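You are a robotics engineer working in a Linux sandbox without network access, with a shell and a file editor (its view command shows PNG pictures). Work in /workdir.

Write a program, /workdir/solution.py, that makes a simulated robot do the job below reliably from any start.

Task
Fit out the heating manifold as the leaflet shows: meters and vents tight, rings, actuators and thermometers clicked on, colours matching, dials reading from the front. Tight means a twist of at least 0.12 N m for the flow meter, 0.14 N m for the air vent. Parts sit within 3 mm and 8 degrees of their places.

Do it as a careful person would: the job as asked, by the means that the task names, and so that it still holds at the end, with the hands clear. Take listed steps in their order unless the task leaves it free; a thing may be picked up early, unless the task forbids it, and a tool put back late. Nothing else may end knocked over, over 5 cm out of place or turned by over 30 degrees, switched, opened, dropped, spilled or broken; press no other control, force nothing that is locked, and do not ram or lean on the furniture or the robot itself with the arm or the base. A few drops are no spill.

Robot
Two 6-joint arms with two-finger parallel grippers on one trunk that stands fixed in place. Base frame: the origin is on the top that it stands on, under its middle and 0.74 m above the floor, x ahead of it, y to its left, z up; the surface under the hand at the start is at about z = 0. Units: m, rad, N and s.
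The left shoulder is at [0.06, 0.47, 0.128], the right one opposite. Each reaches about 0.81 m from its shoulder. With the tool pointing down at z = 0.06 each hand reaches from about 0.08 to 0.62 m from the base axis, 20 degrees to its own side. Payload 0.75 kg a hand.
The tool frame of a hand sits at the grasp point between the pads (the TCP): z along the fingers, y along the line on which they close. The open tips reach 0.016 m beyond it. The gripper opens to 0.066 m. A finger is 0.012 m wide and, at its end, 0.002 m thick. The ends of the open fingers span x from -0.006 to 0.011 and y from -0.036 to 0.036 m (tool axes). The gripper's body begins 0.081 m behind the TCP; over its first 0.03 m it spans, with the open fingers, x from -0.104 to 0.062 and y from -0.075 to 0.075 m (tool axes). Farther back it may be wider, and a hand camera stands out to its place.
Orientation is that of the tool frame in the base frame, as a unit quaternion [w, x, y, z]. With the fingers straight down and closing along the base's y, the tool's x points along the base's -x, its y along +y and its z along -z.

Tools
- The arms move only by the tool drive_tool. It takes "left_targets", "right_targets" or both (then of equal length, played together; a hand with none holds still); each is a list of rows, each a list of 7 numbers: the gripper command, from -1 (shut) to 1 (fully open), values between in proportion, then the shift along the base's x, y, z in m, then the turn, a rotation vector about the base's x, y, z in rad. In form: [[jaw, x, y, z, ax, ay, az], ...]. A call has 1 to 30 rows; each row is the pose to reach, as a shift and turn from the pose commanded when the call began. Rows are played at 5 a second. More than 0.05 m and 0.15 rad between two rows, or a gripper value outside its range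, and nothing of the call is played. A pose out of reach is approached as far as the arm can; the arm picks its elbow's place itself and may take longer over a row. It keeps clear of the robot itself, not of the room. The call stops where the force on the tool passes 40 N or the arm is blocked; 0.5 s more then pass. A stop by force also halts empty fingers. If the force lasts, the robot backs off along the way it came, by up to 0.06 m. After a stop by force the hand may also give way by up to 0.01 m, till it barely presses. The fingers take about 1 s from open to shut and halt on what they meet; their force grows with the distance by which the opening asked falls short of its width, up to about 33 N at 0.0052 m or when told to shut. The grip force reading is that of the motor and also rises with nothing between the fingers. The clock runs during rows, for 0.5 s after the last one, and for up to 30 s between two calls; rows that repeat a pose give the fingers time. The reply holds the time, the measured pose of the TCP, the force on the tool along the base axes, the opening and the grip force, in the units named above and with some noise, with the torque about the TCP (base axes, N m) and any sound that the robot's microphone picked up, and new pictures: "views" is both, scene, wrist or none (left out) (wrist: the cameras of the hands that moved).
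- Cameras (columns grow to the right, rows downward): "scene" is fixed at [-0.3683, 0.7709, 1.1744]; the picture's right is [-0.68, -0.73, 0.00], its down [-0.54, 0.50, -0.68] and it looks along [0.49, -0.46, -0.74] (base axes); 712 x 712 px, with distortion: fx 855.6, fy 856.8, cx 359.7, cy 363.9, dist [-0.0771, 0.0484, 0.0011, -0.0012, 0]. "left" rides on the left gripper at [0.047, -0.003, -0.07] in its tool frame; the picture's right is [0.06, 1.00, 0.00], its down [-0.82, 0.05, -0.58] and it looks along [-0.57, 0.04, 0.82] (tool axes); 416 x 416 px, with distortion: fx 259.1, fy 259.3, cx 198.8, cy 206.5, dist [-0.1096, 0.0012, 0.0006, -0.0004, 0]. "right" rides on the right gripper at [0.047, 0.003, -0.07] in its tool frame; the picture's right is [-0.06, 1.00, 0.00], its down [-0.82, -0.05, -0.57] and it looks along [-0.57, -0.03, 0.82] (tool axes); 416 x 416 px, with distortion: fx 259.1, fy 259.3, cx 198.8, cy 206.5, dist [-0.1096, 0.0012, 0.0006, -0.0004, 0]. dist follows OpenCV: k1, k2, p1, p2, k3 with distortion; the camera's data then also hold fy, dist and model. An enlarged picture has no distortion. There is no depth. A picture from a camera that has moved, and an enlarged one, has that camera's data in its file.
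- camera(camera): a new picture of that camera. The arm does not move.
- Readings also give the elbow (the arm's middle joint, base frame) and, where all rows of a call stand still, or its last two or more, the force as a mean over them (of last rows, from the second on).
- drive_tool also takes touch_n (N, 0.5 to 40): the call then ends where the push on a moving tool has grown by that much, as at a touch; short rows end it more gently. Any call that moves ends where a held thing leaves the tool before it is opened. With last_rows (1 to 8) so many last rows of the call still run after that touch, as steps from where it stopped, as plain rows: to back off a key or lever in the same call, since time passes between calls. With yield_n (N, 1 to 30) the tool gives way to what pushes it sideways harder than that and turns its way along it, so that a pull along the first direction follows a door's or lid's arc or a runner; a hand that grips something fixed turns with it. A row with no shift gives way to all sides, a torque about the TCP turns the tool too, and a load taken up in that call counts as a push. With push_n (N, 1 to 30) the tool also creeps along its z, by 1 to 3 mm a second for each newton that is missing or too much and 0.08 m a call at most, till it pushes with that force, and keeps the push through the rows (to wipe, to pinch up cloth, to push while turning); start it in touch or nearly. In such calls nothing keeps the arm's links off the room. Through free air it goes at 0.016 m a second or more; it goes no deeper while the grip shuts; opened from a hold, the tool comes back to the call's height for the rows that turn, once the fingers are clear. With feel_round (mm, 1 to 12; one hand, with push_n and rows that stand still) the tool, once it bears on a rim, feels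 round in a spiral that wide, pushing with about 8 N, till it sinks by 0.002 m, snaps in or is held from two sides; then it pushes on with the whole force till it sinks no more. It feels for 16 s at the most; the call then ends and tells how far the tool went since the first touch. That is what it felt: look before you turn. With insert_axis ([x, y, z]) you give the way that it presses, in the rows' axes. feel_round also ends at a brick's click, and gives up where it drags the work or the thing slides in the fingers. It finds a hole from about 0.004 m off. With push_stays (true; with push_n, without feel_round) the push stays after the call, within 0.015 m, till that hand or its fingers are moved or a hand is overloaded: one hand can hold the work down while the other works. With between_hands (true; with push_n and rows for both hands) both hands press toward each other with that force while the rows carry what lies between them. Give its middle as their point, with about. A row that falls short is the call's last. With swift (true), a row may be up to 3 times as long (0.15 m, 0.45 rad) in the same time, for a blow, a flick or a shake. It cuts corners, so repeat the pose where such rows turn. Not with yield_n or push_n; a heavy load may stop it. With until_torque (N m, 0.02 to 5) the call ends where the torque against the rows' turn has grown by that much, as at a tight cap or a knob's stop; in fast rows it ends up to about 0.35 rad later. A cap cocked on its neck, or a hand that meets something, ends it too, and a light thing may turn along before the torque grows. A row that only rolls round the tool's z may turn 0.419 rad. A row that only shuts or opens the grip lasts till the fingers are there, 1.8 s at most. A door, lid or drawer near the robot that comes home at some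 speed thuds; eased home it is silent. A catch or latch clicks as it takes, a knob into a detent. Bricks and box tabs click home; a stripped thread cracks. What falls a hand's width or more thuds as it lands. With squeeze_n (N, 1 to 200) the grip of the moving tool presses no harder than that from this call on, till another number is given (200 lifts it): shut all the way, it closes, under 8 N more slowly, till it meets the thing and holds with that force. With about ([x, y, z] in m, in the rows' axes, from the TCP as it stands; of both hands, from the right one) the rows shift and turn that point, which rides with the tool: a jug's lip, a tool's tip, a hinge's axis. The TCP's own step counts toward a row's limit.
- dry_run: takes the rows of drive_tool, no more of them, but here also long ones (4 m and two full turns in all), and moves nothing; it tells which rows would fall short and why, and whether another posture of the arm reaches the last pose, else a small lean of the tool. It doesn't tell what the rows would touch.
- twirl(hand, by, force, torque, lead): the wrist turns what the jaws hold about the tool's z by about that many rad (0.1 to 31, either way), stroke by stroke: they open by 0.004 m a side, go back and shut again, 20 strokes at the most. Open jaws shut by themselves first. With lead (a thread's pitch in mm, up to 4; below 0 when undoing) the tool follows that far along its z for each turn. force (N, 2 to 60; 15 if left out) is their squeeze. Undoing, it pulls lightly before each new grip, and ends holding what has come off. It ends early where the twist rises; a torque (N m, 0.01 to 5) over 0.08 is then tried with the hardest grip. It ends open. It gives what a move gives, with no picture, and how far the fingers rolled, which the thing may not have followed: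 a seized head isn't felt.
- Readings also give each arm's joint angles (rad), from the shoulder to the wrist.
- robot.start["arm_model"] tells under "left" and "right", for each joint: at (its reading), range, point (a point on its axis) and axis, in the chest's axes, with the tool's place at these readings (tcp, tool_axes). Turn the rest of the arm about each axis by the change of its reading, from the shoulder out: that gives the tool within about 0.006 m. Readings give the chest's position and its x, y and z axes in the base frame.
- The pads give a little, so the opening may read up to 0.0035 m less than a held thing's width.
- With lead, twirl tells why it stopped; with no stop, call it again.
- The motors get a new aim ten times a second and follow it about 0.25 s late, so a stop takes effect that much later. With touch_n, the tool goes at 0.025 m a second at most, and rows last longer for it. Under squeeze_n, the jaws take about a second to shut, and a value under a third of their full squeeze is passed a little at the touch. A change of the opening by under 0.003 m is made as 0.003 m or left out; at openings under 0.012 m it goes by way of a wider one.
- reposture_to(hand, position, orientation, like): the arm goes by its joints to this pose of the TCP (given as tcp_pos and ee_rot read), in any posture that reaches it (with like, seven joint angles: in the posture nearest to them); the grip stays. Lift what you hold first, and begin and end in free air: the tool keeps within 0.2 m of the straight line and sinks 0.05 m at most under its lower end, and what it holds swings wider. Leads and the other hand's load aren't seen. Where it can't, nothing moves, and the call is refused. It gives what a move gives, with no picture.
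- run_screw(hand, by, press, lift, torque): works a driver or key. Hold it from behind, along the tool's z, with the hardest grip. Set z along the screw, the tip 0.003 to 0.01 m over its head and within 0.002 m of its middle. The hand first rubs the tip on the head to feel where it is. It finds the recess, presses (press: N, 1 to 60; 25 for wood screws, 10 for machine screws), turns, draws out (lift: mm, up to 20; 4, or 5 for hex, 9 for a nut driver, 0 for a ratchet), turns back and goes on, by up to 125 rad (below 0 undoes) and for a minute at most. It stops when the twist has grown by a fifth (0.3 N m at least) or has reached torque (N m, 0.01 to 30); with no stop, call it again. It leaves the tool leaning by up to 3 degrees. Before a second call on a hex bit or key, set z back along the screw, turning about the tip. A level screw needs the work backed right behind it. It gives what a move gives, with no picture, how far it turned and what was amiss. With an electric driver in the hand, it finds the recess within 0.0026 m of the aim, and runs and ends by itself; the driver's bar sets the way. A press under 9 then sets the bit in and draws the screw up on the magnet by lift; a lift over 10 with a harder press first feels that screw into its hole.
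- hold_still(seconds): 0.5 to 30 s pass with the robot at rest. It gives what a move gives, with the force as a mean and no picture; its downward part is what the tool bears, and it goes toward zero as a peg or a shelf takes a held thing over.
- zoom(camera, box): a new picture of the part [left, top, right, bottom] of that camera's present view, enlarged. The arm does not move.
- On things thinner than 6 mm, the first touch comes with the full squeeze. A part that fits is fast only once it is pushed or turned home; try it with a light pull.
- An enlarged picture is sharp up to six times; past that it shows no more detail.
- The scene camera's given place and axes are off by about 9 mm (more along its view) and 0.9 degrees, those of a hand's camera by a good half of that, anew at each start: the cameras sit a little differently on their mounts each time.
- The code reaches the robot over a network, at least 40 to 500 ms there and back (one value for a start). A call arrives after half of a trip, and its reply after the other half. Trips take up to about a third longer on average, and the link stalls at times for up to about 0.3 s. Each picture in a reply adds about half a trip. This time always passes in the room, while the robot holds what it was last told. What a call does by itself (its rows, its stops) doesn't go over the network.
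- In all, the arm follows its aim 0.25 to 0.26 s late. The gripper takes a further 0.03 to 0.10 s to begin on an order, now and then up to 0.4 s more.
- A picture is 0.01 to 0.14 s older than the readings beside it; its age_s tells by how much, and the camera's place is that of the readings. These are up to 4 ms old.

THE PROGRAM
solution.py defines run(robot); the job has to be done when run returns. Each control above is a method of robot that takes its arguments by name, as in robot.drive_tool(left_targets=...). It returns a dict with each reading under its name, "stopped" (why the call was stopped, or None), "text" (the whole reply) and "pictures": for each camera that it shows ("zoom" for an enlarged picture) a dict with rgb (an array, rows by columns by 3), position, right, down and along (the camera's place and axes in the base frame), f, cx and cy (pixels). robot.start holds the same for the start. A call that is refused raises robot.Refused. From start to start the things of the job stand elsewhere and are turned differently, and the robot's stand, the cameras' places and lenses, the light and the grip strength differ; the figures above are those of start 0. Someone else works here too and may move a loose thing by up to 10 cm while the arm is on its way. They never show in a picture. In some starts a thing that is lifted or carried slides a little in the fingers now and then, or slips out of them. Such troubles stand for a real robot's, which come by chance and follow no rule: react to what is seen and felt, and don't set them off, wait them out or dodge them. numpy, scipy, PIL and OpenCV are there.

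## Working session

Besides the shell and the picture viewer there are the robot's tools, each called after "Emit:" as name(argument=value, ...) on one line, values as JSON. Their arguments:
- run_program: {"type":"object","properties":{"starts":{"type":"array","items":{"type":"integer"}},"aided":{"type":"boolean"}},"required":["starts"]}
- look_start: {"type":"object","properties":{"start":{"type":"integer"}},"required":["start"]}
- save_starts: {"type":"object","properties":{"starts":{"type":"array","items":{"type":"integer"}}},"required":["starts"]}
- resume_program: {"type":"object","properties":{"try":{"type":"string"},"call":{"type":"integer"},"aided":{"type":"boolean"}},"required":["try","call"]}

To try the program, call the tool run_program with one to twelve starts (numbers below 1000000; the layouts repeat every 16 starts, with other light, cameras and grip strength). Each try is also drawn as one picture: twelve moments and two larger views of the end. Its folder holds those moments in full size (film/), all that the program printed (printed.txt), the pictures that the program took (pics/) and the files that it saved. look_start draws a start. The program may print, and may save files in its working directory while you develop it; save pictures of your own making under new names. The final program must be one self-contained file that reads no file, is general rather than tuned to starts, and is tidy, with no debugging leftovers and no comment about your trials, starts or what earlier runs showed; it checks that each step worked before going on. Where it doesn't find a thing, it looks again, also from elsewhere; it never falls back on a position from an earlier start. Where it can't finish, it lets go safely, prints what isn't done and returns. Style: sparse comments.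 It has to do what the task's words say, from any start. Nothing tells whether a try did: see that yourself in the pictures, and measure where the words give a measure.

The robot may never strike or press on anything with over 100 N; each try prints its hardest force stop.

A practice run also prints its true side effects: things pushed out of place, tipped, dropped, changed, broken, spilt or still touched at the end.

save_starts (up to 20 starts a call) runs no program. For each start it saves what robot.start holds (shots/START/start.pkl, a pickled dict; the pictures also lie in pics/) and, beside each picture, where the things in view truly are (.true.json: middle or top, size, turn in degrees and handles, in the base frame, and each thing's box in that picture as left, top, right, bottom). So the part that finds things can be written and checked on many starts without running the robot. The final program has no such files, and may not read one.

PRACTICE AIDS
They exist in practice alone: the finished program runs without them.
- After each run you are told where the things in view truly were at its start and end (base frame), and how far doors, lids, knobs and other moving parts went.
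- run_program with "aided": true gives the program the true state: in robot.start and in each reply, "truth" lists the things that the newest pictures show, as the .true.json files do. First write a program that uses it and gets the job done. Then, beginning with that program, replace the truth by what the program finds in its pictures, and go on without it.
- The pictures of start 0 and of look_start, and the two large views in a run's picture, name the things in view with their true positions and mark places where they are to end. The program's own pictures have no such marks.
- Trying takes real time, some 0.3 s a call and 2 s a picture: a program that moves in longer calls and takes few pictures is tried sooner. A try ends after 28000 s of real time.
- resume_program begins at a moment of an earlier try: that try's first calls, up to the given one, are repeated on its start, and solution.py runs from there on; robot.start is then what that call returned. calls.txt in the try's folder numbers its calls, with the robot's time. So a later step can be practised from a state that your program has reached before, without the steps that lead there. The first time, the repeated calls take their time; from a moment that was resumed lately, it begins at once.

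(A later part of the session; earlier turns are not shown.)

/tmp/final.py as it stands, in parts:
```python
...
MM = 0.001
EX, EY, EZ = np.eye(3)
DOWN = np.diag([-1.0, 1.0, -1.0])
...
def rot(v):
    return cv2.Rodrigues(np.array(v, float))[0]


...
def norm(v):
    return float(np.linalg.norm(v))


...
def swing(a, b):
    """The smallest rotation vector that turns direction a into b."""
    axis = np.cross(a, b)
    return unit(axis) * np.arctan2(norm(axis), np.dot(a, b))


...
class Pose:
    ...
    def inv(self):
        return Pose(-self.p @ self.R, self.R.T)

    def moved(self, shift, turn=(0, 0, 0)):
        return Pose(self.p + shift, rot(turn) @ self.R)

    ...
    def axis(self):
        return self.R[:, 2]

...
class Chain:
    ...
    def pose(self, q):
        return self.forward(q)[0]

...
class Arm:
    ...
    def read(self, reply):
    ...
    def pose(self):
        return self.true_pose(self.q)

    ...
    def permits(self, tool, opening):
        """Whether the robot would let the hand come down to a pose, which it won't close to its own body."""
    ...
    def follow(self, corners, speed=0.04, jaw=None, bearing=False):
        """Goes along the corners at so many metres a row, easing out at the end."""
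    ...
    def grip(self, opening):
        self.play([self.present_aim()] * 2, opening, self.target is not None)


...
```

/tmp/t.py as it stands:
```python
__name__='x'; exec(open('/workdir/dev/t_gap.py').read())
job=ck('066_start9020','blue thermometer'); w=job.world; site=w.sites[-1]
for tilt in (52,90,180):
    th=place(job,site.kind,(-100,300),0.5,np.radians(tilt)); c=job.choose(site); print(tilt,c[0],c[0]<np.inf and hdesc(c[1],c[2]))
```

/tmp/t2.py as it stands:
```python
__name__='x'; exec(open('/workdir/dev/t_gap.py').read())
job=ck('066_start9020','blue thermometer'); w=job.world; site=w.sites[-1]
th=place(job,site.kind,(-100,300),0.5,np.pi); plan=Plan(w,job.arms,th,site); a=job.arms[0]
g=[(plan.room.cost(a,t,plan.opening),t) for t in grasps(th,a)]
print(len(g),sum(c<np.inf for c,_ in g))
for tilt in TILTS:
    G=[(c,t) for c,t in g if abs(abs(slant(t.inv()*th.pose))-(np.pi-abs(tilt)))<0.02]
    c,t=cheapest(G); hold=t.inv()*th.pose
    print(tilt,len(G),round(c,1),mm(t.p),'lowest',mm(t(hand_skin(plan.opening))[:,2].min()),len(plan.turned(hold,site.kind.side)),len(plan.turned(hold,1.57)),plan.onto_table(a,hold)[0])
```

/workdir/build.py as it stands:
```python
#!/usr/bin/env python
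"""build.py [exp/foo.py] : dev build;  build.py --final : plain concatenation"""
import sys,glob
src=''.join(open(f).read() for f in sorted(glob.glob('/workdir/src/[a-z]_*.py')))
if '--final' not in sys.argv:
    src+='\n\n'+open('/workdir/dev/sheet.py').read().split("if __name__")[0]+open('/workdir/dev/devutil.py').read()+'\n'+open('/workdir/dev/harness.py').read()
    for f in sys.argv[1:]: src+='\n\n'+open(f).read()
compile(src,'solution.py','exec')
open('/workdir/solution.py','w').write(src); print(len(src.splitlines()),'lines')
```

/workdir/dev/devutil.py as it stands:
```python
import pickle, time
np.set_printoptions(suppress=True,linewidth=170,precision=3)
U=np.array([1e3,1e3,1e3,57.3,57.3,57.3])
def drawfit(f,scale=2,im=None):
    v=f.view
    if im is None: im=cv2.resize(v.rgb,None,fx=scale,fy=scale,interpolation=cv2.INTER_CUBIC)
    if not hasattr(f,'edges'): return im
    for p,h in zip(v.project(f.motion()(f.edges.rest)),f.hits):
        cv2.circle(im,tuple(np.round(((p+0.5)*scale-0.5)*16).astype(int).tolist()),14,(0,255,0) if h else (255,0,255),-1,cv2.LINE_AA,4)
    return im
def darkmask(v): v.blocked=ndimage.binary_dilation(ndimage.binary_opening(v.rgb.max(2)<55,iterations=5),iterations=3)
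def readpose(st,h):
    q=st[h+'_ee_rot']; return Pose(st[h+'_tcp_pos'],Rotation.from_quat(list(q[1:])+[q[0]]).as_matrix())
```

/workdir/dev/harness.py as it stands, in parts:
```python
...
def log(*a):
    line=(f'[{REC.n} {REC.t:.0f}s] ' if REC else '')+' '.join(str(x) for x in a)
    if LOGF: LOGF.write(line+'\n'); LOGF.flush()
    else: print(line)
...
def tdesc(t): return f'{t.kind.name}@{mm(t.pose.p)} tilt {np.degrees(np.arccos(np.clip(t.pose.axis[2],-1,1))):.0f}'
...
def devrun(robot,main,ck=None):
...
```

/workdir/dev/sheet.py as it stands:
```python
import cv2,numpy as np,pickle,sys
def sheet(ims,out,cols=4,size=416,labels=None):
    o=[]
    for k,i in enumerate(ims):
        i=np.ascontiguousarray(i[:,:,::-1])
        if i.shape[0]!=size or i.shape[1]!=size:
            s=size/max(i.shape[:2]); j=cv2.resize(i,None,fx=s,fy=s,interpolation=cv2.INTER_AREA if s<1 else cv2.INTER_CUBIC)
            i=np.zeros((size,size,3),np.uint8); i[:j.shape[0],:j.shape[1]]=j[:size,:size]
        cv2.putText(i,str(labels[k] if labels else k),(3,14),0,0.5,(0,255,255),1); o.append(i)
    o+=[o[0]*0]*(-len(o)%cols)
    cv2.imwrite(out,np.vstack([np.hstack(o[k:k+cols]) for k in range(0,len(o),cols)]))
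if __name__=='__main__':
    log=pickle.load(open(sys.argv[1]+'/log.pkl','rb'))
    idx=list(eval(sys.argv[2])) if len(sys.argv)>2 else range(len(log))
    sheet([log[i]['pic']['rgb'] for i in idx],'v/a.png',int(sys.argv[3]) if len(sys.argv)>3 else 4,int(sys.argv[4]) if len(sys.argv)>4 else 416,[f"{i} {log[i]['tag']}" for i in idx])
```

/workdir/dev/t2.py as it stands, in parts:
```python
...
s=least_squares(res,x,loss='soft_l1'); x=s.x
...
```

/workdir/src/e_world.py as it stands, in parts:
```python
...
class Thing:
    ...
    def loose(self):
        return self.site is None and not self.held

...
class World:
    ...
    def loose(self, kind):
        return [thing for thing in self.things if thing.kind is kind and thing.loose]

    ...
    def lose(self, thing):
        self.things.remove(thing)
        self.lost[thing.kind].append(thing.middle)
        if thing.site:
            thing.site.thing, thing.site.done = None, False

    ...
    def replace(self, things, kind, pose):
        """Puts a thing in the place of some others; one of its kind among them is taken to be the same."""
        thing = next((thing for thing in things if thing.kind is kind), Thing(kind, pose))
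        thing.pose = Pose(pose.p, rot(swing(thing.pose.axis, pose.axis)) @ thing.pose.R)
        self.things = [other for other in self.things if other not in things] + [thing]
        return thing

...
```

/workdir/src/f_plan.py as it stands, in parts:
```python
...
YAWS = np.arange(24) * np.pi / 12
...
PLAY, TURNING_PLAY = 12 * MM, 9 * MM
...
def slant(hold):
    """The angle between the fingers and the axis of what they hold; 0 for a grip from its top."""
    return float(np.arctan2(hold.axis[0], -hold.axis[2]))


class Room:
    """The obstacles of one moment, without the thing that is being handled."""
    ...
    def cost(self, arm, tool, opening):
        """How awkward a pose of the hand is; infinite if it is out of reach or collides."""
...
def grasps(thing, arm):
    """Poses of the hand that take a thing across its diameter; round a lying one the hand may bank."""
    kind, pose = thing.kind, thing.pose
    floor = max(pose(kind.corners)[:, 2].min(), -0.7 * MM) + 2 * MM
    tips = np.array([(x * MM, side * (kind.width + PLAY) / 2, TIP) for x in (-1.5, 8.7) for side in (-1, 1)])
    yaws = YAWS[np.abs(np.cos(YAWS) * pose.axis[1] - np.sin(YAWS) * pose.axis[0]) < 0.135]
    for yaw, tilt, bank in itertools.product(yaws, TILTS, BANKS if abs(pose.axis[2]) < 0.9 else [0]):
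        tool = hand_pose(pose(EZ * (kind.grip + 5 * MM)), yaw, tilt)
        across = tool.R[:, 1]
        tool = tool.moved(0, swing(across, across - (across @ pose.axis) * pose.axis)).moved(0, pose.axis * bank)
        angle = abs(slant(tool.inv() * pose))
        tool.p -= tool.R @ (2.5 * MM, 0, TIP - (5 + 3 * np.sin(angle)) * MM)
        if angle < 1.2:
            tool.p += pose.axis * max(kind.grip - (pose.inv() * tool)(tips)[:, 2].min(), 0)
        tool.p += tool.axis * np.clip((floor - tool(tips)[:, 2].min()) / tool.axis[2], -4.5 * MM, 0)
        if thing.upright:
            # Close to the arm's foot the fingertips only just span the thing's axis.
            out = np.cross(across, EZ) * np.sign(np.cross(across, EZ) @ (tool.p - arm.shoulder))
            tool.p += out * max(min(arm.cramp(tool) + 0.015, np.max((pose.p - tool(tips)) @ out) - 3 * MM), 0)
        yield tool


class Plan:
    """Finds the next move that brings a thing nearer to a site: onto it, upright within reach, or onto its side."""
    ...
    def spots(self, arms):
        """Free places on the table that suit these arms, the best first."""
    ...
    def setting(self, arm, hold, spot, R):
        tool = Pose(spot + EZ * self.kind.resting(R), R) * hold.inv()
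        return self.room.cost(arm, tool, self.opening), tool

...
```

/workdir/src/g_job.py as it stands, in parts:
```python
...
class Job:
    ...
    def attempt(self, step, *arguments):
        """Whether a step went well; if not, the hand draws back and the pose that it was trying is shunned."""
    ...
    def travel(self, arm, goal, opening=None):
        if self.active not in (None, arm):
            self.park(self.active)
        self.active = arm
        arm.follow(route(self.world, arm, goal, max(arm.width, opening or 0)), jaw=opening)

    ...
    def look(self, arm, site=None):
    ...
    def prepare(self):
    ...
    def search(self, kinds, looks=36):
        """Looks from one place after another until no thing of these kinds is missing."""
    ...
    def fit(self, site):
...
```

```bash
cd /workdir && cat src/g_job.py
```

```text
# ---------------------------------------------------------------- the job

# Yaw of the hand against its arm, tilt, and distance of the pictures by which an arm is calibrated.
STUDIES = [(0, 0, 0.34), (0.7, -0.1, 0.3), (1.3, -0.35, 0.28), (0, 0.3, 0.36), (-0.7, -0.2, 0.28),
           (-1.3, -0.35, 0.28), (0, -0.3, 0.26)]
PROOF = 30
TIGHT = 0.23
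ASKEW = 0.07
PROUD = 2.5 * MM
# Sideways offsets of the tries at a hole.
TRIES = np.array([(0, 0), (0, 0), (1.5, 0), (-1.2, 0.9), (0.5, -1.4), (0.5, 1.4), (-1.2, -0.9)]) * MM


class Job:
    def __init__(self, robot):
        self.robot = robot
        self.arms = [Arm(robot, name) for name in ("left", "right")]
        self.active = None
        self.world = World()
        self.trying = []

    def run(self):
        try:
            self.prepare()
        except (Mishap, self.robot.Refused) as trouble:
            print("Nothing is fitted:", trouble)
            return
        for site in self.world.sites * 2:
            if not site.done and (site.under is None or site.under.done):
                self.fit(site)
            if all(other.done for other in self.world.sites if other.kind is site.kind):
                self.world.things = [thing for thing in self.world.things if thing.kind is not site.kind or thing.site]
        self.finish()

    def finish(self):
        self.attempt(self.park, self.active) or self.attempt(self.park, self.active)
        for site in self.world.sites:
            if not site.done:
                print("Not done:", site.name)

    def attempt(self, step, *arguments):
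        """Whether a step went well; if not, the hand draws back and the pose that it was trying is shunned."""
        self.trying = []
        try:
            step(*arguments)
            return True
        except (Mishap, self.robot.Refused) as trouble:
            print("Trying again after:", trouble)
        self.world.shunned += self.trying
        try:
            self.recover(self.active)
        except (Mishap, self.robot.Refused) as trouble:
            print("Could not draw back:", trouble)
        return False

    def recover(self, arm):
        arm.bear(arm.pose)
        if arm.held and not self.grips(arm, arm.held.kind):
            arm.held.pose = arm.pose * arm.hold
            self.world.lose(arm.held)
            arm.held = None
        if not arm.held and arm.jaw < -0.99 and arm.width > 0.004:
            arm.grip(arm.width + PLAY)
        rise = np.clip(0.17 - arm.pose.p[2], 0.005, 0.05)
        aside = 0.02 * (rise < 0.02 and arm.near_trunk(arm.pose))
        arm.follow([arm.pose.moved((aside, 0, rise))], 0.01, bearing=True)
        arm.anchor()

    # ---- getting about and looking

    def travel(self, arm, goal, opening=None):
        if self.active not in (None, arm):
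            self.park(self.active)
        self.active = arm
        arm.follow(route(self.world, arm, goal, max(arm.width, opening or 0)), jaw=opening)

    def rest_pose(self, arm, azimuth=0.85):
        azimuth *= np.sign(arm.shoulder[1])
        return hand_pose(arm.shoulder * (1, 1, 0) + rot(EZ * azimuth) @ (0.27, 0, 0.25), azimuth)

    def park(self, arm):
        self.travel(arm, self.rest_pose(arm))

    def look(self, arm, site=None):
        view = arm.look()
        if arm.held:
            arm.held.pose = arm.pose * arm.hold
        arm.sight(view, self.world.bodies() + arm.fingers(), [0], focus=site and site.pose.p + EZ * 0.015)
        if arm.held:
            self.check_hold(arm, view)
        self.world.survey(view, arm.fingers())
        return view

    def prepare(self):
        world = self.world
        for arm in self.arms:
            arm.anchor()
            azimuth = heading(arm.pose.p - arm.shoulder) * np.sign(arm.shoulder[1])
            arm.follow([self.rest_pose(arm, azimuth), self.rest_pose(arm)], jaw=OPEN)
        self.find_furniture()
        views = [(view, arm.fingers(arm.true_pose(view.q))) for arm in self.arms[::-1] for view in self.study(arm)]
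        world.robot = [(TRUNK, Pose(np.mean([arm.shoulder - arm.chain.shoulder for arm in self.arms], 0) * (1, 1, 0)))]
        world.robot += [(ARM_BASE, Pose(arm.shoulder * (1, 1, 0))) for arm in self.arms]
        world.lay_out(world.read_labels([view for view, _ in views]))
        for view, hand in views * (world.easel_proof <= PROOF):
            world.find_easel(view, hand)
        for view, hand in views:
            world.easel = world.refit(view, hand, 1, 0.007)
            world.survey(view, hand)
        self.search(KINDS)

    def find_furniture(self):
        """Tries the scene camera with the arms in various places, then the hands' cameras."""
        world = self.world
        for azimuth in (1.5, 0.2, 0.85):
            world.find_furniture(View(self.robot.camera(camera="scene")["pictures"]["scene"]), 0.012)
            if world.easel_proof > PROOF:
                break
            for arm in self.arms:
                arm.follow([self.rest_pose(arm, azimuth)])
        for arm in self.arms:
            if world.manifold is None:
                arm.follow([self.rest_pose(arm, -0.95).moved(EZ * 0.05)])
                world.find_furniture(arm.look(), 0.05)
                arm.follow([self.rest_pose(arm)])
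        if world.manifold is None:
            raise Mishap("the manifold was not found")

    def study(self, arm):
        """Calibrates an arm by pictures of its fingers and of the manifold."""
        world, room = self.world, Room(self.world)
        for aside in (0.06, 0.0, 0.12):
            target = world.manifold([-0.02, aside * np.sign(arm.shoulder[1]), 0.04])
            views = []
            arm.forget()
            for turn, tilt, distance in STUDIES:
                pose = hand_pose(target, heading(target - arm.shoulder) + turn, tilt)
                pose.p -= pose.R @ arm.mount([0, -0.25 * distance, distance])
                pose.p[2] = max(pose.p[2], 0.18)
                margin = 0.03 if views else 0.07
                while norm((pose.p - arm.shoulder)[:2]) > 0.28 and not (
                        arm.reaches(pose, 0.02) and room.shares(pose(hand_skin(OPEN)), margin).min() > 0.99):
                    pose.p -= 0.01 * unit((pose.p - arm.shoulder) * (1, 1, 0))
                if not self.attempt(self.travel, arm, pose, OPEN):
                    continue
                view = arm.look()
                if arm.sight(view, world.furniture() + arm.fingers(), [0]):
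                    views.append(view)
            if len(views) >= 5 and arm.sight_fingers(views):
                for view in views:
                    view.pose = arm.camera_model(view.q)[0]
                return views
        raise Mishap(f"the {arm.name} hand's camera does not make out the manifold and the fingers")

    def search(self, kinds, looks=36):
        """Looks from one place after another until no thing of these kinds is missing."""
        world = self.world
        grid = np.stack(np.meshgrid(np.arange(-0.05, 0.66, 0.025), np.arange(-0.85, 0.9, 0.025), 0), -1).reshape(-1, 3)
        points = np.array([p + EZ * (level + 0.012) for p in grid for level in world.levels(p)])
        weights = np.exp(-np.sum(((points - world.manifold.p) / (0.3, 0.55, 1)) ** 2, 1))
        if any(kind.stem and world.missing(kind) for kind in kinds):
            weights[np.isclose(points[:, 2], TRAY_TOP + 0.012)] *= 12
        for lost in [lost for kind in kinds if world.missing(kind) for lost in world.lost[kind]]:
            distances = np.linalg.norm((points - lost)[:, :2], axis=1)
            weights += 20 * np.exp(-(distances / 0.11) ** 2) + np.exp(-(distances / 0.3) ** 2)
        for _ in range(looks):
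            if not any(world.missing(kind) for kind in kinds):
                return
            arm, tool, left = lookout(world, self.arms, self.active, points, weights)
            weights *= left
            if self.attempt(self.travel, arm, tool, OPEN):
                self.look(arm)

    # ---- one part

    def fit(self, site):
        site.mishaps, site.stops, self.world.shunned, self.world.letdowns = 0, [], [], []
        for _ in range(40):
            step = self.deliver if self.active.held else self.fasten if site.thing else self.fetch
            site.mishaps += not self.attempt(step, site)
            if site.done or site.mishaps > 11:
                break
        for _ in range(3):
            if self.active.held:
                self.attempt(self.deliver, site, True)

    def grips(self, arm, kind):
        return arm.jaw < -0.99 and -0.005 < arm.width - kind.width < 0.003

    def hover(self, tool, thing):
        top, up = thing.pose(thing.kind.corners)[:, 2].max(), EZ - tool.R[2, 1] * tool.R[:, 1]
        return tool.moved(up / up[2] * max(top + 0.014 - tool(hand_skin(0))[:, 2].min(), 0.025))

    def give_up(self, thing):
        self.world.letdowns.append(thing)
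        if thing in self.world.things:
            self.world.lose(thing)

    def choose(self, site):
        """Cost, arm, grasp and thing to take next for a site."""
        things = self.world.loose(site.kind)
        things.sort(key=lambda thing: (not thing.upright, norm(thing.middle - site.pose.p)))
        plans, options = [Plan(self.world, self.arms, thing, site) for thing in things], []
        for direct, plan in itertools.product((True, False), plans):
            options.append((*plan.best(plan.thing, plan.onto_site if direct else plan.onto_table), plan.thing))
            if cheapest(options)[0] < DETOUR * (max(len(site.stops), 1) if direct else 2):
                break
        return cheapest(options)

    def approach(self, arm, tool, thing, opening):
        """Looks at a thing from above; gives the hand's pose as that corrects it, or None if it no longer suits."""
        world = self.world
        before, thing.range, self.trying = thing.pose, np.inf, [tool]
        above, wide = self.hover(tool, thing), thing.kind.width + 2 * PLAY
        self.travel(arm, above, wide if Room(world, thing).cost(arm, above, wide) < np.inf else opening)
        self.look(arm)
        if thing not in world.present:
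            self.give_up(thing)
            raise Mishap(f"the {thing.kind.name} is not where it was seen")
        change = thing.pose.minus(before)
        if norm(change[:3]) < 0.01 and norm(change[3:]) < 0.3:
            tool = Pose(thing.pose.p, rot(swing(before.axis, thing.pose.axis)) @ before.R) * before.inv() * tool
            if Room(world, thing).cost(arm, tool, opening) < np.inf and arm.permits(tool, opening):
                return tool
            world.shunned.append(tool)
        return None

    def fetch(self, site):
        world, kind = self.world, site.kind
        if world.missing(kind):
            self.search([kind], 4 if world.loose(kind) else 36)
        if world.adopt(site):
            return
        cost, *choice = self.choose(site)
        if cost == np.inf:
            return self.dislodge(site)
        arm, grasp, thing = choice
        grasp = self.approach(arm, grasp, thing, kind.width + PLAY)
        if grasp is None or world.adopt(site):
            return
        arm.follow([self.hover(grasp, thing).moved(-0.008 * EZ), grasp.moved(0.006 * EZ)], 0.015, jaw=kind.width + PLAY)
        arm.settle(grasp.moved(0.005 * EZ), 0.002)
        self.close_on(arm, kind, grasp, 0.004)
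        arm.held, arm.hold, thing.held, self.trying = thing, arm.pose.inv() * thing.pose, True, []
        arm.hold.p -= EY * arm.hold(EZ * kind.grip)[1]
        arm.follow([arm.pose.moved(EZ * (kind.stem + 0.012))], 0.01)

    def dislodge(self, site):
        """Pushes a thing out of a corner in which it can't be taken; failing that, gives it up."""
        world, things = self.world, self.world.loose(site.kind)
        cost, *choice = cheapest((*Plan(world, self.arms, thing, site).shove(Room(world)), thing) for thing in things)
        if cost == np.inf:
            for thing in things:
                self.give_up(thing)
            site.mishaps += 0 if things else 5
            raise Mishap(f"no {site.kind.name} can be taken")
        arm, tool, way, thing = choice
        site.mishaps += 1
        tool = self.approach(arm, tool, thing, 0)
        if tool is not None:
            arm.grip(0)
            arm.follow([tool], 0.01)
            arm.follow([tool.moved(way)], 0.005)
            thing.pose, thing.range = thing.pose.moved(way), np.inf
            clear = tool.moved(way - 0.012 * unit(way))
            arm.follow([clear, self.hover(clear, thing)], 0.012)
            arm.grip(site.kind.width + PLAY)
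            self.look(arm)

    def close_on(self, arm, kind, grasp, speed, opening=None):
        arm.follow([grasp], speed, opening)
        if arm.settle(grasp, 0.0011) > 0.0035:
            raise Mishap(f"the hand did not get to the {kind.name}")
        arm.grip(0)
        if not self.grips(arm, kind):
            raise Mishap(f"the fingers did not close on the {kind.name}")

    def check_hold(self, arm, view):
        """Measures how the thing lies in the fingers; it may have slid."""
        thing, tool = arm.held, arm.pose
        thing.pose = tool * arm.hold
        bodies, pivot = [thing.body] + self.world.bodies([thing]) + arm.fingers(), tool(EZ * 0.01)
        snug = Fit(view, bodies, [0], pivot, freedom([0.0015, 0.0015, 0.0002], 0, thing.pose.R), 2.5).refine()
        play = freedom([0.004, 0.001, 0.004], [0.02, 0.12, 0], tool.R)
        fits = [Fit(view, bodies, [0], pivot, play, 2.5).search((7, 4), 800)]
        for sunk, turned in itertools.product((0, 1), (-3, -1.5, 0, 1.5, 3)):
            fits.append(Fit(view, bodies, [0], pivot, play, 2.5))
            fits[-1].x[[2, 4]] = sunk, turned
        slid = max((fit.refine() for fit in fits), key=lambda fit: fit.count * fit.share)
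        differs = (slid.motion() * thing.pose).minus(snug.motion() * thing.pose)
        moved = abs(differs[2]) > 0.002 or norm(differs[3:]) > 0.05
        # Things seldom rise in the fingers, so that takes more proof.
        fit = slid if moved and slid.count > (1.8 if differs[2] > 0.002 else 1.3) * snug.count else snug
        if fit.count < 15 or fit.share < 0.4:
            return
        thing.pose = fit.motion() * thing.pose
        if thing.kind.dial:
            self.world.read_dial(view, thing, arm.fingers())
        arm.hold = tool.inv() * thing.pose

    def deliver(self, site, set_aside=False):
        arm = self.active
        thing, kind, hold = arm.held, arm.held.kind, arm.hold
        plan = Plan(self.world, self.arms, thing, site)
        cost, tool = NOWHERE if set_aside or kind is not site.kind else plan.onto_site(arm, hold)
        direct = cost < np.inf
        if not direct:
            cost, tool = plan.onto_table(arm, hold)
            if cost == np.inf:
                cost, tool = plan.anywhere(arm, hold)
            if cost == np.inf:
                raise Mishap(f"there is no room to set the {kind.name} down")
        goal = tool * hold
        above = Pose([*goal.p[:2], kind.rim if direct else goal.p[2]], goal.R).moved(EZ * 0.016)
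        self.trying = [tool]
        self.travel(arm, above * hold.inv())
        self.look(arm, site if direct else None)
        if not self.grips(arm, kind):
            raise Mishap(f"the {kind.name} has left the fingers")
        change = arm.hold.minus(hold)
        if norm(change[:3]) > 0.005 or norm(change[3:]) > 0.12:
            return
        if direct:
            self.insert(arm, site, goal)
        else:
            site.stops.append(goal.p)
            self.set_down(arm, goal)

    def align(self, arm, pose, tolerance):
        """Brings the origin of the held thing to a pose just short of where it will touch."""
        tool = pose * arm.hold.inv()
        arm.follow([tool], 0.008)
        arm.settle(tool, tolerance, arm.hold.p)

    def let_go(self, arm, pose):
        thing = arm.held
        arm.bear(arm.pose)
        arm.grip(thing.kind.width + PLAY)
        thing.pose, thing.held, thing.range, arm.held = Pose(pose.p, rot(rotvec(pose.R))), False, np.inf, None
        return thing

    def set_down(self, arm, goal):
        self.align(arm, goal.moved(EZ * 0.003), 0.0015)
        arm.follow([goal.moved(EZ * -0.001) * arm.hold.inv()], 0.003, bearing=True)
        arm.bear(goal * arm.hold.inv(), 2)
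        rests = arm.pose * arm.hold
        thing = self.let_go(arm, Pose([*rests.p[:2], goal.p[2]], goal.R))
        arm.follow([self.hover(arm.pose, thing)], 0.012)
        self.look(arm)

    def insert(self, arm, site, goal):
        kind = site.kind

        def tool_at(z):
            return Pose([*(goal.p[:2] + offset), z], goal.R) * arm.hold.inv()

        def height():
            return (arm.pose * arm.hold).p[2]

        arm.sounds, site.clicked = "", False
        first = max(kind.entered, kind.rim - 0.009)
        for offset in TRIES:
            self.align(arm, tool_at(kind.rim + 0.003) * arm.hold, 0.0009)
            arm.follow([tool_at(first)], 0.003, bearing=True)
            arm.bear(tool_at(first), 3)
            if height() < (kind.rim + first) / 2:
                break
            arm.bear(arm.pose)
            arm.follow([arm.pose.moved(EZ * 0.007)], 0.008)
        else:
            raise Mishap(f"the {kind.name} caught on the rim")
        if kind.entered < first:
            arm.follow([tool_at(kind.entered)], 0.006, bearing=True)
            arm.bear(tool_at(kind.entered), 4)
            if height() > kind.entered + 0.004:
                raise Mishap(f"the {kind.name} stuck on its way")
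        if kind.press and (not kind.dial or arm.held.dial_read and abs(site.askew(arm.pose * arm.hold)) < ASKEW):
            self.press(arm, (12, 22, 30))
        site.thing = self.let_go(arm, Pose([*goal.p[:2], height()], goal.R))
        site.thing.site, site.clicked = site, "snap" in arm.sounds
        self.leave(arm, site)

    def press(self, arm, forces):
        pose = arm.pose.moved(EZ * -0.002)
        for force in forces:
            if "snap" not in arm.sounds:
                arm.bear(Pose([*pose.p[:2], min(pose.p[2], arm.pose.p[2] - 0.002)], pose.R), force)

    def sees(self, arm, site):
        return self.world.check_site(self.look(arm, site), site, arm.fingers())

    def inspect(self, arm, site):
        """Checks that the site's thing is there and measures how high it stands."""
        if self.sees(arm, site):
            return
        arm.follow([self.hover(arm.pose, site.thing)], 0.012)
        above, there = arm.pose, self.sees(arm, site)
        # Glare may hide it from one side.
        for turn in (1.2, -1.2):
            aside = Pose(site.pose.p, rot(EZ * turn)) * above.moved(-site.pose.p)
            if not there and Room(self.world).cost(arm, aside, arm.width) < np.inf:
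                self.travel(arm, aside)
                there = self.sees(arm, site)
                self.travel(arm, above)
        if not there:
            self.world.lose(site.thing)
            self.look(arm)
            raise Mishap(f"the {site.name} is not in its place")

    def fasten(self, site):
        kind = site.kind
        if kind.threaded:
            self.screw(site)
        if kind.dial:
            self.turn_dial(site)
        if kind.press and not site.clicked:
            self.press_on_top(site)
            if kind.dial:
                self.turn_dial(site)
        if site.gap > PROUD and not site.clicked:
            self.check_height(site)
        site.done = True

    def check_height(self, site):
        """Measures again with the hand upright, whose camera then sees the thing from the side."""
        arm, first, last = self.turner(site)
        above = self.hover(site_grasp(arm, site, (first + last) / 2), site.thing)
        self.travel(arm, above, site.kind.width + TURNING_PLAY)
        self.inspect(arm, site)
        if site.gap > PROUD:
            site.thing.site = site.thing = None
            raise Mishap(f"the {site.name} stands too high")

    def press_on_top(self, site):
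        kind, thing = site.kind, site.thing
        room = Room(self.world, thing)
        options = []
        for arm, yaw, tilt in itertools.product(self.arms, YAWS, (0, 0.2, -0.2)):
            tool = hand_pose(thing.pose(EZ * kind.top), yaw, tilt)
            tool.p -= tool.R @ (3.6 * MM - 5 * MM * np.sign(tilt), 0, TIP)
            options.append((room.cost(arm, tool, kind.press) + 3 * abs(tilt) + (arm is not self.active), arm, tool))
        cost, arm, tool = cheapest(options)
        if cost == np.inf:
            raise Mishap(f"the {site.name} cannot be reached")
        self.trying = [tool]
        self.travel(arm, tool.moved(EZ * 0.018), kind.press)
        self.look(arm, site)
        arm.sounds = ""
        arm.follow([tool.moved(EZ * 0.003)], 0.008)
        arm.settle(tool.moved(EZ * 0.0025), 0.0008)
        arm.follow([tool.moved(EZ * -0.001)], 0.003, bearing=True)
        self.press(arm, (15, 28, 34, 39, 44))
        site.clicked = "snap" in arm.sounds
        arm.bear(arm.pose)
        arm.follow([tool.moved(EZ * 0.02)], 0.01)
        arm.grip(kind.width + PLAY)
        self.inspect(arm, site)
        if not site.clicked and (site.mishaps < 2 or site.gap > 0.001):
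            raise Mishap(f"the {site.name} did not click")

    def turner(self, site):
        """The arm that turns a site's thing best, and the ends of its stroke."""
        angles, arm = max(((rolls(self.world, arm, site), arm) for arm in self.arms),
                          key=lambda option: len(option[0]) - 20 * norm(option[1].shoulder - site.pose.p))
        if len(angles) < 3:
            raise Mishap(f"the {site.name} cannot be turned")
        return arm, angles[0], angles[-1]

    def take_hold(self, arm, site, angle):
        """Grips the thing on a site from above, after a look at it."""
        grasp = site_grasp(arm, site, angle)
        if norm((grasp.p - arm.pose.p)[:2]) > 0.004 or norm(grasp.minus(arm.pose)[3:]) > 0.3 or arm.jaw < -0.99:
            self.travel(arm, self.hover(grasp, site.thing), site.kind.width + TURNING_PLAY)
        self.inspect(arm, site)
        self.close_on(arm, site.kind, site_grasp(arm, site, angle), 0.012, site.kind.width + TURNING_PLAY)

    def leave(self, arm, site):
        arm.follow([self.hover(arm.pose, site.thing)], 0.012)
        self.inspect(arm, site)

    def turn_dial(self, site):
        """Later rounds use other parts of the stroke, and so read the dial from other sides."""
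        shares = [0.5, 0.5, 0.25, 0.75, 0.5]
        while not site.thing.dial_read or abs(site.askew(site.thing.pose)) >= ASKEW:
            if not shares:
                raise Mishap(f"the {site.name} does not read from the front")
            arm, first, last = self.turner(site)
            by = np.clip(site.askew(site.thing.pose), last - first, first - last)
            self.take_hold(arm, site, last + max(by, 0) + shares.pop(0) * (first - last - abs(by)))
            arm.roll(by)
            arm.grip(site.kind.width + TURNING_PLAY)
            site.thing.pose, site.thing.dial_read = site.thing.pose.moved(0, -EZ * by), False
            self.leave(arm, site)

    def screw(self, site):
        arm, first, last = self.turner(site)
        idle, twists = [0.12], [0.1 * bool(site.mishaps)]
        for _ in range(int(60 / (first - last))):
            self.take_hold(arm, site, first)
            arm.bear(arm.pose.moved(EZ * -0.001), 3)
            rolled, gap = 0, site.gap
            while rolled < first - last - 0.2 and twists[-1] < TIGHT:
                by = 0.08 if max(twists[-2:]) > 0.07 else 0.2 if gap < 0.0008 else 0.41
                reading = arm.roll(by)
                twists.append(reading - np.median(idle))
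                idle += [reading] * bool(twists[-1] < 0.07)
                rolled, gap = rolled + by, gap - by / (2 * np.pi) * PITCH
            arm.bear(arm.pose)
            arm.grip(site.kind.width + TURNING_PLAY)
            if twists[-1] >= TIGHT:
                self.leave(arm, site)
                if min(gap, site.gap) > 0.0016 and site.mishaps < 4:
                    raise Mishap(f"the {site.name} binds before it is home")
                return
            arm.roll(-rolled)
        raise Mishap(f"the {site.name} does not get tight")


def run(robot):
    Job(robot).run()
```

```bash
cd /workdir && python - <<'E'
p='src/f_plan.py'; s=open(p).read()
old="""        tool.p += tool.axis * np.clip((floor - tool(tips)[:, 2].min()) / tool.axis[2], -4.5 * MM, 0)
"""
new=old+"""        if pose.axis[2] < -0.9:
            tool.p[2] += max(floor - tool(tips)[:, 2].min(), 0)
"""
assert old in s; open(p,'w').write(s.replace(old,new))
E
python /tmp/t.py; python /tmp/t2.py; cat dev/common.py; sed -n 1,400p src/e_*.py
```

```text
52 2.824773003016181 L [207.9 224.7  31.6] yaw 15 tilt 16 q [ 0.68 -0.12  2.47  0.37  0.74  0.74]
90 31.10201323460396 L [201.5 220.   27.9] yaw 208 tilt 0 q [ 0.92 -0.07  2.39 -0.03  0.81 -1.69]
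180 37.468658186458946 L [186.9 212.1  20.2] yaw 30 tilt 40 q [ 1.46  0.15  2.36 -0.76  1.07  2.54]
192 83
0 24 1.4 [195.5 215.   18.5] lowest 1.6 0 0 inf
0.2 48 1.5 [192.6 215.8  19.9] lowest 1.6 0 0 inf
-0.2 48 1.5 [192.6 215.8  19.9] lowest 1.6 0 0 inf
0.45 48 2.4 [188.9 215.6  20.6] lowest 1.2 0 24 inf
-0.45 48 2.4 [188.9 215.6  20.6] lowest 1.2 0 24 inf
0.7 48 3.3 [188.  210.6  20.2] lowest 0.8 0 24 34.36439135089027
-0.7 48 3.3 [188.  210.6  20.2] lowest 0.8 0 24 34.36439135089027
0.87 24 inf [184.2 215.6  19.3] lowest 0.6 0 24 32.30728930332062
import sys,pickle,json,glob,time; sys.path.insert(0,'/workdir/dev')
for _f in sorted(glob.glob('/workdir/src/[a-y]_*.py')): exec(compile(open(_f).read(),_f,'exec'))
from sheet import sheet
exec(open('/workdir/dev/devutil.py').read())
def loadpic(base):
    p=json.load(open(base+'.json')); p['rgb']=cv2.imread(base+'.png')[:,:,::-1].copy(); return p
exec(open('/workdir/dev/harness.py').read())
def loadcalls(run):
    st,calls=pickle.load(open(f'/workdir/runs/{run}/calls.pkl','rb')); return unpack(st),calls


# ---------------------------------------------------------------- what is where

class Thing:
    def __init__(self, kind, pose):
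        self.kind, self.pose = kind, pose
        self.range = np.inf
        self.site = None
        self.held = False
        self.dial_read = False

    @property
    def body(self):
        return self.kind.solids, self.pose

    @property
    def middle(self):
        return self.pose(EZ * self.kind.height / 2)

    @property
    def upright(self):
        return self.pose.axis[2] > 0.97

    @property
    def loose(self):
        return self.site is None and not self.held

    def overlaps(self, other):
        return norm(self.middle - other.middle) < 0.4 * (self.kind.width + other.kind.width)


class Site:
    """The place of a part; under is the site that carries it, and stops are where it was set down on its way."""

    def __init__(self, kind, name, manifold, x, y, under=None):
        self.kind, self.name, self.under = kind, f"{kind.name} {name}", under
        self.pose = manifold * Pose([x * MM, y * MM, kind.seat])
        self.thing = None
        self.clicked = self.done = False
        self.mishaps = 0
        self.stops = []

    @property
    def gap(self):
        """How far its thing stands above the seat."""
        return self.thing.pose.p[2] - self.kind.seat

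    def askew(self, pose):
        """By how much a dial in this pose is turned from the way it has to read."""
        return wrap(pose.yaw - self.pose.yaw) if self.kind.dial else 0.0


def locate(view, parts, others, starts, shift, turn, doubt=0.012):
    """The best fit and pose of some bodies that stand together on the table, from several starts."""
    results = []
    for x, y, yaw in starts:
        pose = Pose([x, y, 0], rot(EZ * yaw))
        for wide in (True, False):
            bodies = [(solids, pose * at) for solids, at in parts] + others
            play = freedom([shift, shift, 0], [0, 0, turn]) if wide else freedom(0.007, [doubt, doubt, 0.03])
            fit = Fit(view, bodies, range(len(parts)), pose.p, play, 4 if wide else 3)
            fit.search((12, 8, 5), 3000) if wide else fit.search((8, 4), 600).refine()
            pose = fit.motion() * pose
        results.append((fit, pose))
    return max(results, key=lambda result: result[0].count * result[0].share)


def borne_out(fit, gain):
    """Whether edges and colours together show a thing; the clearer its edges, the less its colours count."""
    if fit.count >= 60:
        return gain > np.interp(fit.share, [0.42, 0.5, 0.6, 0.7], [3, 2, 1.4, -0.3])
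    return fit.count >= 18 and fit.share > 0.6 and gain > np.interp(fit.share, [0.8, 0.95], [1.4, 1])


def flat(view, pose):
    """The pose on the table that looks the same from this view."""
    return Pose(view.on_level(view.project(pose.p), 0), rot(EZ * pose.yaw))


def dial_angle(view, pose, others):
    """How far the top of a dial's scale is turned from the x axis of its pose, or None if it can't be read."""
    angles, radii = np.meshgrid(np.radians(np.arange(360)), np.arange(4, 16, 0.5))
    x, y = radii * np.cos(angles), radii * np.sin(angles)
    points = pose(np.stack([x, y, 33.8 + 0 * x], -1) * MM)
    uv, distance = view.project(points), np.linalg.norm(points - view.pose.p, axis=-1)
    clear = view.free(uv) & (cast(others, view.pose.p, view.rays(uv).reshape(-1, 3))[0].reshape(x.shape) > distance)

    def spectrum(ink, weight):
        total, count = (ndimage.gaussian_filter1d(a, 25, mode="wrap") for a in (ink * weight, weight + 1e-6))
        return np.fft.rfft(unit((ink - total / count) * weight * np.sqrt(radii)))

    wanted = spectrum(ndimage.map_coordinates(DIAL_PRINT, [180 - 10 * x, 180 - 10 * y], order=1), np.ones(x.shape))
    matches = []
    for shift in itertools.product(np.arange(-2, 3) * 0.5 * MM, repeat=2):
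        ink = -np.log(view.sample(view.project(points + pose.R[:, :2] @ shift)).min(-1) + 10)
        matches.append(np.fft.irfft(spectrum(ink, clear) * wanted.conj()).sum(0))
    match = np.max(matches, 0)
    best = wrap(angles[0, match.argmax()])
    rival = match[np.abs(wrap(angles[0] - best)) > 0.3].max()
    return best if match.max() > max(0.55, 1.25 * rival) else None


class World:
    """The furniture and the parts, in a frame that is tied to the manifold as the scene camera first saw it."""

    def __init__(self):
        self.solids = manifold_solids()
        self.manifold = self.easel = self.tray = None
        self.easel_proof = 0
        self.robot = []
        self.things, self.sites, self.present = [], [], []
        self.lost = {kind: [] for kind in KINDS}
        # Poses of a hand that went wrong, and things that could not be had, while working on the present site.
        self.shunned, self.letdowns = [], []

    def furniture(self):
        pieces = [(self.solids, self.manifold), (EASEL, self.easel), (TRAY, self.tray)]
        return [piece for piece in pieces if piece[1] is not None]

    def bodies(self, but=()):
        return self.furniture() + [thing.body for thing in self.things if thing not in but]

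    def loose(self, kind):
        return [thing for thing in self.things if thing.kind is kind and thing.loose]

    def missing(self, kind):
        return max(kind.count - sum(thing.kind is kind for thing in self.things), 0)

    def lose(self, thing):
        self.things.remove(thing)
        self.lost[thing.kind].append(thing.middle)
        if thing.site:
            thing.site.thing, thing.site.done = None, False

    def adopt(self, site):
        """Whether a loose thing already stands on the site; it then counts as put there, and a click still holds."""
        for thing in self.loose(site.kind):
            centred = norm((thing.pose.p - site.pose.p)[:2]) < 0.003
            if thing.upright and centred and thing.pose.p[2] < site.kind.entered + 0.002:
                site.thing, thing.site = thing, site
                return True
        return False

    # ---- furniture

    def find_furniture(self, view, doubt):
        """Looks for the manifold and what stands round it; doubt is how far off the camera's axes may be."""
        dark = ndimage.binary_opening(view.rgb.max(2) < 0.55 * np.median(view.rgb.max(2)), iterations=5)
        view.blocked = ndimage.binary_dilation(dark, iterations=3)
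        starts = [(0.3, y, 0) for y in (-0.2, -0.08, 0.04, 0.16, 0.28)]
        fit, pose = locate(view, [(self.solids, Pose())], [], starts, 0.06, 0.2, doubt)
        if fit.count > 110 and fit.share > 0.52:
            self.manifold = self.manifold or flat(view, pose)
            view.pose = self.manifold * pose.inv() * view.pose
            self.find_easel(view, [])
            self.find_tray(view)

    def find_easel(self, view, hand):
        starts = [(*self.manifold([0.16, y, 0])[:2], self.manifold.yaw + turn)
                  for y in (-0.08, 0, 0.08) for turn in (-0.25, 0, 0.25)]
        fit, pose = locate(view, [(EASEL, Pose())], self.furniture()[:1] + hand, starts, 0.05, 0.12)
        if fit.count * fit.share >= self.easel_proof:
            self.easel, self.easel_proof = flat(view, pose), fit.count * fit.share

    def find_tray(self, view):
        stock = [THERMOMETERS["blue"], THERMOMETERS["red"], VENT, VENT] + [METER] * 4
        parts = [(TRAY, Pose())] + [(kind.solids, Pose(slot + EZ * (TRAY_TOP - kind.stem)))
                                    for kind, slot in zip(stock, SLOTS)]
        starts = [(x, y, yaw) for x in (0.27, 0.41) for y in (0.22, 0.33, 0.44, 0.55, 0.66) for yaw in (-0.3, 0.3)
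                  if view.free(view.project([x, y, TRAY_TOP]))]
        if starts:
            fit, pose = locate(view, parts, self.furniture(), starts, 0.04, 0.2)
            if fit.count > 150 and fit.share > 0.6:
                self.tray = flat(view, pose)

    def refit(self, view, hand, index, doubt):
        """The pose of a piece of furniture, corrected by a picture if it shows enough of it."""
        pose = self.furniture()[index][1]
        fit = Fit(view, self.bodies() + hand, [index], pose.p, freedom([doubt, doubt, 0], [0, 0, 6 * doubt]), 4)
        fit.search((7, 4), 600).refine()
        return fit.motion() * pose if fit.count > 60 and fit.share > 0.6 else pose

    def read_labels(self, views):
        """The colour of each station's label."""
        misfit = np.zeros((len(STATIONS), len(ROOMS)))
        for view in views:
            for row, y in zip(misfit, STATIONS):
                spots = [(x, y + dy, 4.2) for x in (-92, -89, -82, -79) for dy in range(-20, 21, 4)]
                patch = Patch(view, [(self.solids, self.manifold)], view.project(self.manifold(np.array(spots) * MM)))
                row += patch.misfit[patch.seen][:, [STUFF.index(colour) for colour in ROOMS]].sum(0)
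        rooms = [ROOMS[k] for k in linear_sum_assignment(misfit)[1]]
        self.solids = manifold_solids(rooms)
        return rooms

    def lay_out(self, rooms):
        """The sites in the leaflet's order."""
        def site(kind, name, x, y, under=None):
            self.sites.append(Site(kind, name, self.manifold, x, y, under))
            return self.sites[-1]

        stations = list(zip(rooms, STATIONS))
        meters = [(room, y, site(METER, "for " + room, ROW, y)) for room, y in stations[::-1]]
        site(VENT, "on the supply bar", ROW, VENT_Y)
        site(VENT, "on the return bar", -ROW, VENT_Y)
        for room, y, meter in meters:
            site(COLLAR, "for " + room, ROW, y, meter)
        rings = [(room, y, site(RING, "for " + room, -ROW, y)) for room, y in stations]
        for room, y, ring in rings:
            site(ACTUATORS[room], "on its valve", -ROW, y, ring)
        site(THERMOMETERS["red"], "on the supply bar", ROW, WELL_Y)
        site(THERMOMETERS["blue"], "on the return bar", -ROW, WELL_Y)

    def levels(self, p):
        """The heights on which a thing may rest over this point."""
        x, y, _ = self.manifold.inv()(p) / MM
        if self.tray and TRAY[0].distance(self.tray.inv()([[p[0], p[1], 0.01]]))[0] < 0:
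            return [TRAY_TOP]
        for solids, pose, margin in [(EASEL_BULK, self.easel, 0)] + [(*body, 0.02) for body in self.robot]:
            if solids[0].distance(pose.inv()([[p[0], p[1], 0.002]]))[0] < margin:
                return []
        if -97.5 < x < 77.5 and -180 < y < 210:
            return [4 * MM] + [58 * MM] * bool(abs(x) < 65)
        return [0.0]

    # ---- parts

    def judge(self, view, others, thing):
        """The pose of a resting thing that fits the picture, near to the one that it has; else None."""
        kind, middle, pose = thing.kind, thing.middle, thing.pose
        patch = patch_around(view, others, middle, kind.radius + 0.004)
        for play in (freedom([0.004, 0.004, 0.0004], [0, 0, 0 if abs(pose.axis[2]) > 0.999 else 0.15]),
                     freedom(0.004, 0.15)):
            near, far = (Fit(view, [(kind.solids, pose)] + others, [0], middle, play, 2.5) for _ in range(2))
            fit = max(near.refine(), far.search((7, 4), 500).refine(), key=lambda fit: fit.count)
            pose = fit.motion() * pose
            _, gain, in_sight = patch.gain((kind.solids, pose))
            if in_sight > 0.6 and borne_out(fit, gain):
                return pose
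            if gain < -0.3 or norm(middle - view.pose.p) > 0.2:
                break
        return None

    def survey(self, view, hand):
        """Drops the loose things that are gone, measures those seen better than before, and adds the new ones."""
        if self.tray is None:
            self.find_tray(view)
        elif view.inside(view.project(self.tray.p), 40) and norm(view.pose.p - self.tray.p) < SIGHT:
            self.tray = self.refit(view, hand, 2, 0.003)
        doubted, guesses, self.present = [], [], []
        for thing in list(self.things):
            distance = norm(thing.middle - view.pose.p)
            if thing.loose and distance < min(SIGHT, 2.5 * thing.range) and in_view(view, thing.middle):
                patch = patch_around(view, self.bodies([thing]) + hand, thing.middle, thing.kind.radius)
                total, gain, in_sight = patch.gain(thing.body)
                if in_sight > 0.7 and gain < -0.7:
                    self.lose(thing)
                elif in_sight > 0.6 and (distance < 0.85 * thing.range or gain < 1.2):
                    doubted.append(thing)
                    guesses.append((1.1 * total, Thing(thing.kind, thing.pose)))
        guesses += self.guesses(view, self.bodies(doubted) + hand)
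        for _, guess in sorted(guesses, key=lambda guess: -guess[0] * (1.3 if guess[1].upright else 1)):
            carriers = [site.under.thing for site in self.sites if site.under and site.kind is guess.kind]
            replaced = [thing for thing in self.things if guess.overlaps(thing) and thing not in carriers]
            given_up = sum(thing.kind is guess.kind and guess.overlaps(thing) for thing in self.letdowns) > 1
            if all(thing in doubted for thing in replaced) and not given_up:
                pose = self.judge(view, self.bodies(replaced) + hand, guess)
                if pose is not None:
                    thing = self.replace(replaced, guess.kind, pose)
                    thing.range = norm(thing.middle - view.pose.p)
                    doubted = [other for other in doubted if other not in replaced]
                    self.present.append(thing)
        for thing in self.present:
            if thing.kind.dial and thing.pose.axis[2] > 0.5 and thing.range < 0.3:
                self.read_dial(view, thing, hand)

    def replace(self, things, kind, pose):
        """Puts a thing in the place of some others; one of its kind among them is taken to be the same."""
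        thing = next((thing for thing in things if thing.kind is kind), Thing(kind, pose))
        thing.pose = Pose(pose.p, rot(swing(thing.pose.axis, pose.axis)) @ thing.pose.R)
        self.things = [other for other in self.things if other not in things] + [thing]
        return thing

    def check_site(self, view, site, hand):
        """Whether the site's thing is there; measures how high it stands and how its dial is turned."""
        thing, kind = site.thing, site.kind
        others = self.bodies([thing]) + hand
        pose = Pose([*site.pose.p[:2], kind.seat if site.clicked else thing.pose.p[2]], thing.pose.R)
        play = freedom([0.0004, 0.0004, 0.0004 if site.clicked else 0.003], [0.01, 0.01, 0])
        fit = Fit(view, [(kind.solids, pose)] + others, [0], pose.p, play, 2.5).search((4,), 300).refine()
        fitted = fit.motion() * pose
        good = fit.count >= 15 and fit.share > 0.55 and norm((fitted.p - pose.p)[:2]) < 0.002
        thing.pose = Pose([*pose.p[:2], fitted.p[2]], pose.R) if good else pose
        if kind.dial:
            self.read_dial(view, thing, hand)
        gain = patch_around(view, others, thing.middle, kind.radius).gain(thing.body)[1]
        return gain > (np.interp(fit.count * fit.share, [45, 90], [-0.3, -1.3]) if good or site.clicked else 0.7)

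    def read_dial(self, view, thing, hand):
        angle = dial_angle(view, thing.pose, self.bodies([thing]) + hand)
        if angle is not None:
            thing.pose, thing.dial_read = thing.pose * Pose(R=rot(EZ * angle)), True
        return angle

    def guesses(self, view, bodies):
        """Things that would account for patches of colour that the bodies do not explain, each with its score."""
        kinds = [kind for kind in KINDS if self.missing(kind) or self.loose(kind)]
        grid = np.stack(np.meshgrid(*(np.arange(0, n, 2) for n in view.size)), -1)
        whole = Patch(view, bodies, grid.reshape(-1, 2), 4)
        shape = grid.shape[:2]
        expected = whole.stuff.reshape(shape)
        usual = np.min([np.where(ndimage.binary_dilation(expected == stuff, iterations=2).ravel(),
                                 whole.misfit[:, stuff], np.inf) for stuff in np.unique(expected)], 0)
        floor = view.on_level(grid, 0.02).reshape(-1, 3)
        leaflet = ndimage.binary_dilation(whole.owner.reshape(shape) == 1, iterations=3).ravel()
        near = (np.linalg.norm(floor - view.pose.p, axis=1) < SIGHT) & ~leaflet
        guesses = []
        marks = [(kind, *mark) for kind in kinds for mark in kind.marks[:2 if self.lost[kind] else 1]]
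        for kind, stuff, height in marks:
            marked = near & (whole.misfit[:, stuff] < np.minimum(usual - 1, 0))
            labels, count = ndimage.label(ndimage.binary_closing(marked.reshape(shape), iterations=2))
            sizes = np.bincount(labels.ravel() * marked, minlength=count + 1)
            for label in np.argsort(-sizes[1:])[:8] + 1:
                if sizes[label] < 7:
                    break
                uv = grid.reshape(-1, 2)[(labels.ravel() == label) & marked].mean(0)
                across = kind.width * view.f[0] / 2 / norm(view.on_level(uv, 0.03) - view.pose.p)
                if 0.06 * across ** 2 < sizes[label] < 4 * across ** 2:
                    guesses += self.postures(view, bodies, kind, uv, stuff, height)
        stands = [Thing(site.kind, Pose([*site.pose.p[:2], site.kind.entered])) for site in self.sites
                  if site.thing is None and self.lost[site.kind] and (site.under is None or site.under.done)]
        stands += [Thing(kind, self.tray * Pose(slot + EZ * (TRAY_TOP - kind.stem)))
                   for kind in kinds if kind.stem and self.tray for slot in SLOTS]
        for thing in stands:
            if self.missing(thing.kind) and in_view(view, thing.middle) and norm(thing.middle - view.pose.p) < SIGHT:
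                total, gain, _ = whole.gain(thing.body)
                guesses += [(1.2 * total, thing)] * bool(gain > 0)
        return guesses

    def postures(self, view, bodies, kind, uv, stuff, height):
        """The likeliest ways in which a thing rests whose mark shows at this pixel."""
        patch = patch_around(view, bodies, view.on_level(uv, 0.03), 1.6 * kind.radius, 44)
        guesses, dropped = [], any(p[2] > 0.06 for p in self.lost[kind])
        for level in (0.0, TRAY_TOP) + (4 * MM, 58 * MM) * dropped:
            # A ring does not stay on its edge on top of a bar.
            for tilt in [0] if kind is RING and level > TRAY_TOP else kind.tilts:
                options = []
                for yaw in np.arange(16) * np.pi / 8 if 0.1 < tilt < 3 else [0]:
                    R = rot(EZ * yaw) @ rot(EY * tilt)
                    z = kind.resting(R, level) - kind.stem * (tilt == 0 and level == TRAY_TOP)
                    mark = view.on_level(uv, z + R[2, 2] * height)
                    thing = Thing(kind, Pose(mark - R[:, 2] * height, R))
                    if level not in self.levels(thing.middle):
                        continue
                    shown = patch.rays[cast([thing.body], patch.eye, patch.rays)[1] == stuff]
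                    if len(shown):
                        thing.pose.p += mark - view.on_level(view.project(patch.eye + shown.mean(0)), mark[2])
                        total, gain, in_sight = patch.gain(thing.body)
                        options += [(total, thing)] * bool(gain > 0.4 and in_sight > 0.6)
                guesses += sorted(options, key=lambda option: -option[0])[:1]
        return guesses


SIGHT = 0.42


def in_view(view, point):
    off = point - view.pose.p
    return off @ view.pose.axis > 0.6 * norm(off) and view.inside(view.project(point), 8)
```

```bash
cd /workdir && cat > exp/facedown.py <<'E'
def facedown(job):
    job.prepare(); w=job.world
    def get(site):
        site.mishaps,w.shunned,w.letdowns=0,[],[]
        for k in range(8):
            if job.active.held: return True
            job.attempt(job.fetch,site)
    def flip(site):
        for rnd in range(3):
            a=job.active; t=a.held; k=t.kind; plan=Plan(w,job.arms,t,site); opts=[]
            for tilt in (3.1,2.8,2.6,2.4,2.2,2.0,1.57,0.91):
                carried=Pose(R=DOWN)*a.hold
                turn=swing(carried.axis,[np.copysign(np.sin(tilt),carried.axis[0]),0,np.cos(tilt)])
                if norm(turn)>1.0: continue
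                for spot in plan.spots({a}):
                    for yaw in YAWS:
                        R=rot(EZ*yaw)@rot(turn)@carried.R
                        for up in (0.002,0.008):
                            c,tool=plan.setting(a,a.hold,spot+EZ*up,R)
                            if c<12: opts.append((c+up*300,tool,tilt))
                opts=[o for o in sorted(opts,key=lambda o:o[0])[:6] if a.permits(o[1],k.width+PLAY)]
                if opts: break
            c,tool,tilt=opts[0]
            job.travel(a,tool.moved(EZ*0.03)); a.follow([tool],0.01); log('DROP',tilt,tdesc(Thing(k,a.pose*a.hold)))
            a.grip(k.width+PLAY); a.grip(k.width+PLAY); t.pose=a.pose*a.hold; t.held=False; t.dial_read=False; w.lose(t); a.held=None
            a.follow([a.pose.moved(EZ*0.06)],0.015); job.look(a)
            job.search([k]); t=w.loose(k)[0]; log('LIES',tdesc(t))
            if t.pose.axis[2]<-0.9: return
            room=Room(w,t)
            for _ in range(3):
                g=[(room.cost(b,tool,k.width+PLAY)-8*abs(slant(tool.inv()*t.pose)),b,tool) for b in [a] for tool in grasps(t,b)]
                g=next(o for o in sorted(g,key=lambda o:o[0]) if o[0]<np.inf and o[1].permits(o[2],k.width+PLAY))
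                choose=Job.choose; Job.choose=lambda job,site:(0,g[1],g[2],t)
                job.attempt(job.fetch,site); Job.choose=choose
                if a.held: break
            job.look(a)
    for site in w.sites[-2:]:
        if get(site): job.attempt(flip,site)
        job.fit(site); SUMMARY.append('ok' if site.done else 'FAIL')
    job.attempt(job.park,job.active)
def run(robot): devrun(robot,facedown)
E
python build.py exp/facedown.py
```

```text
2450 lines
```

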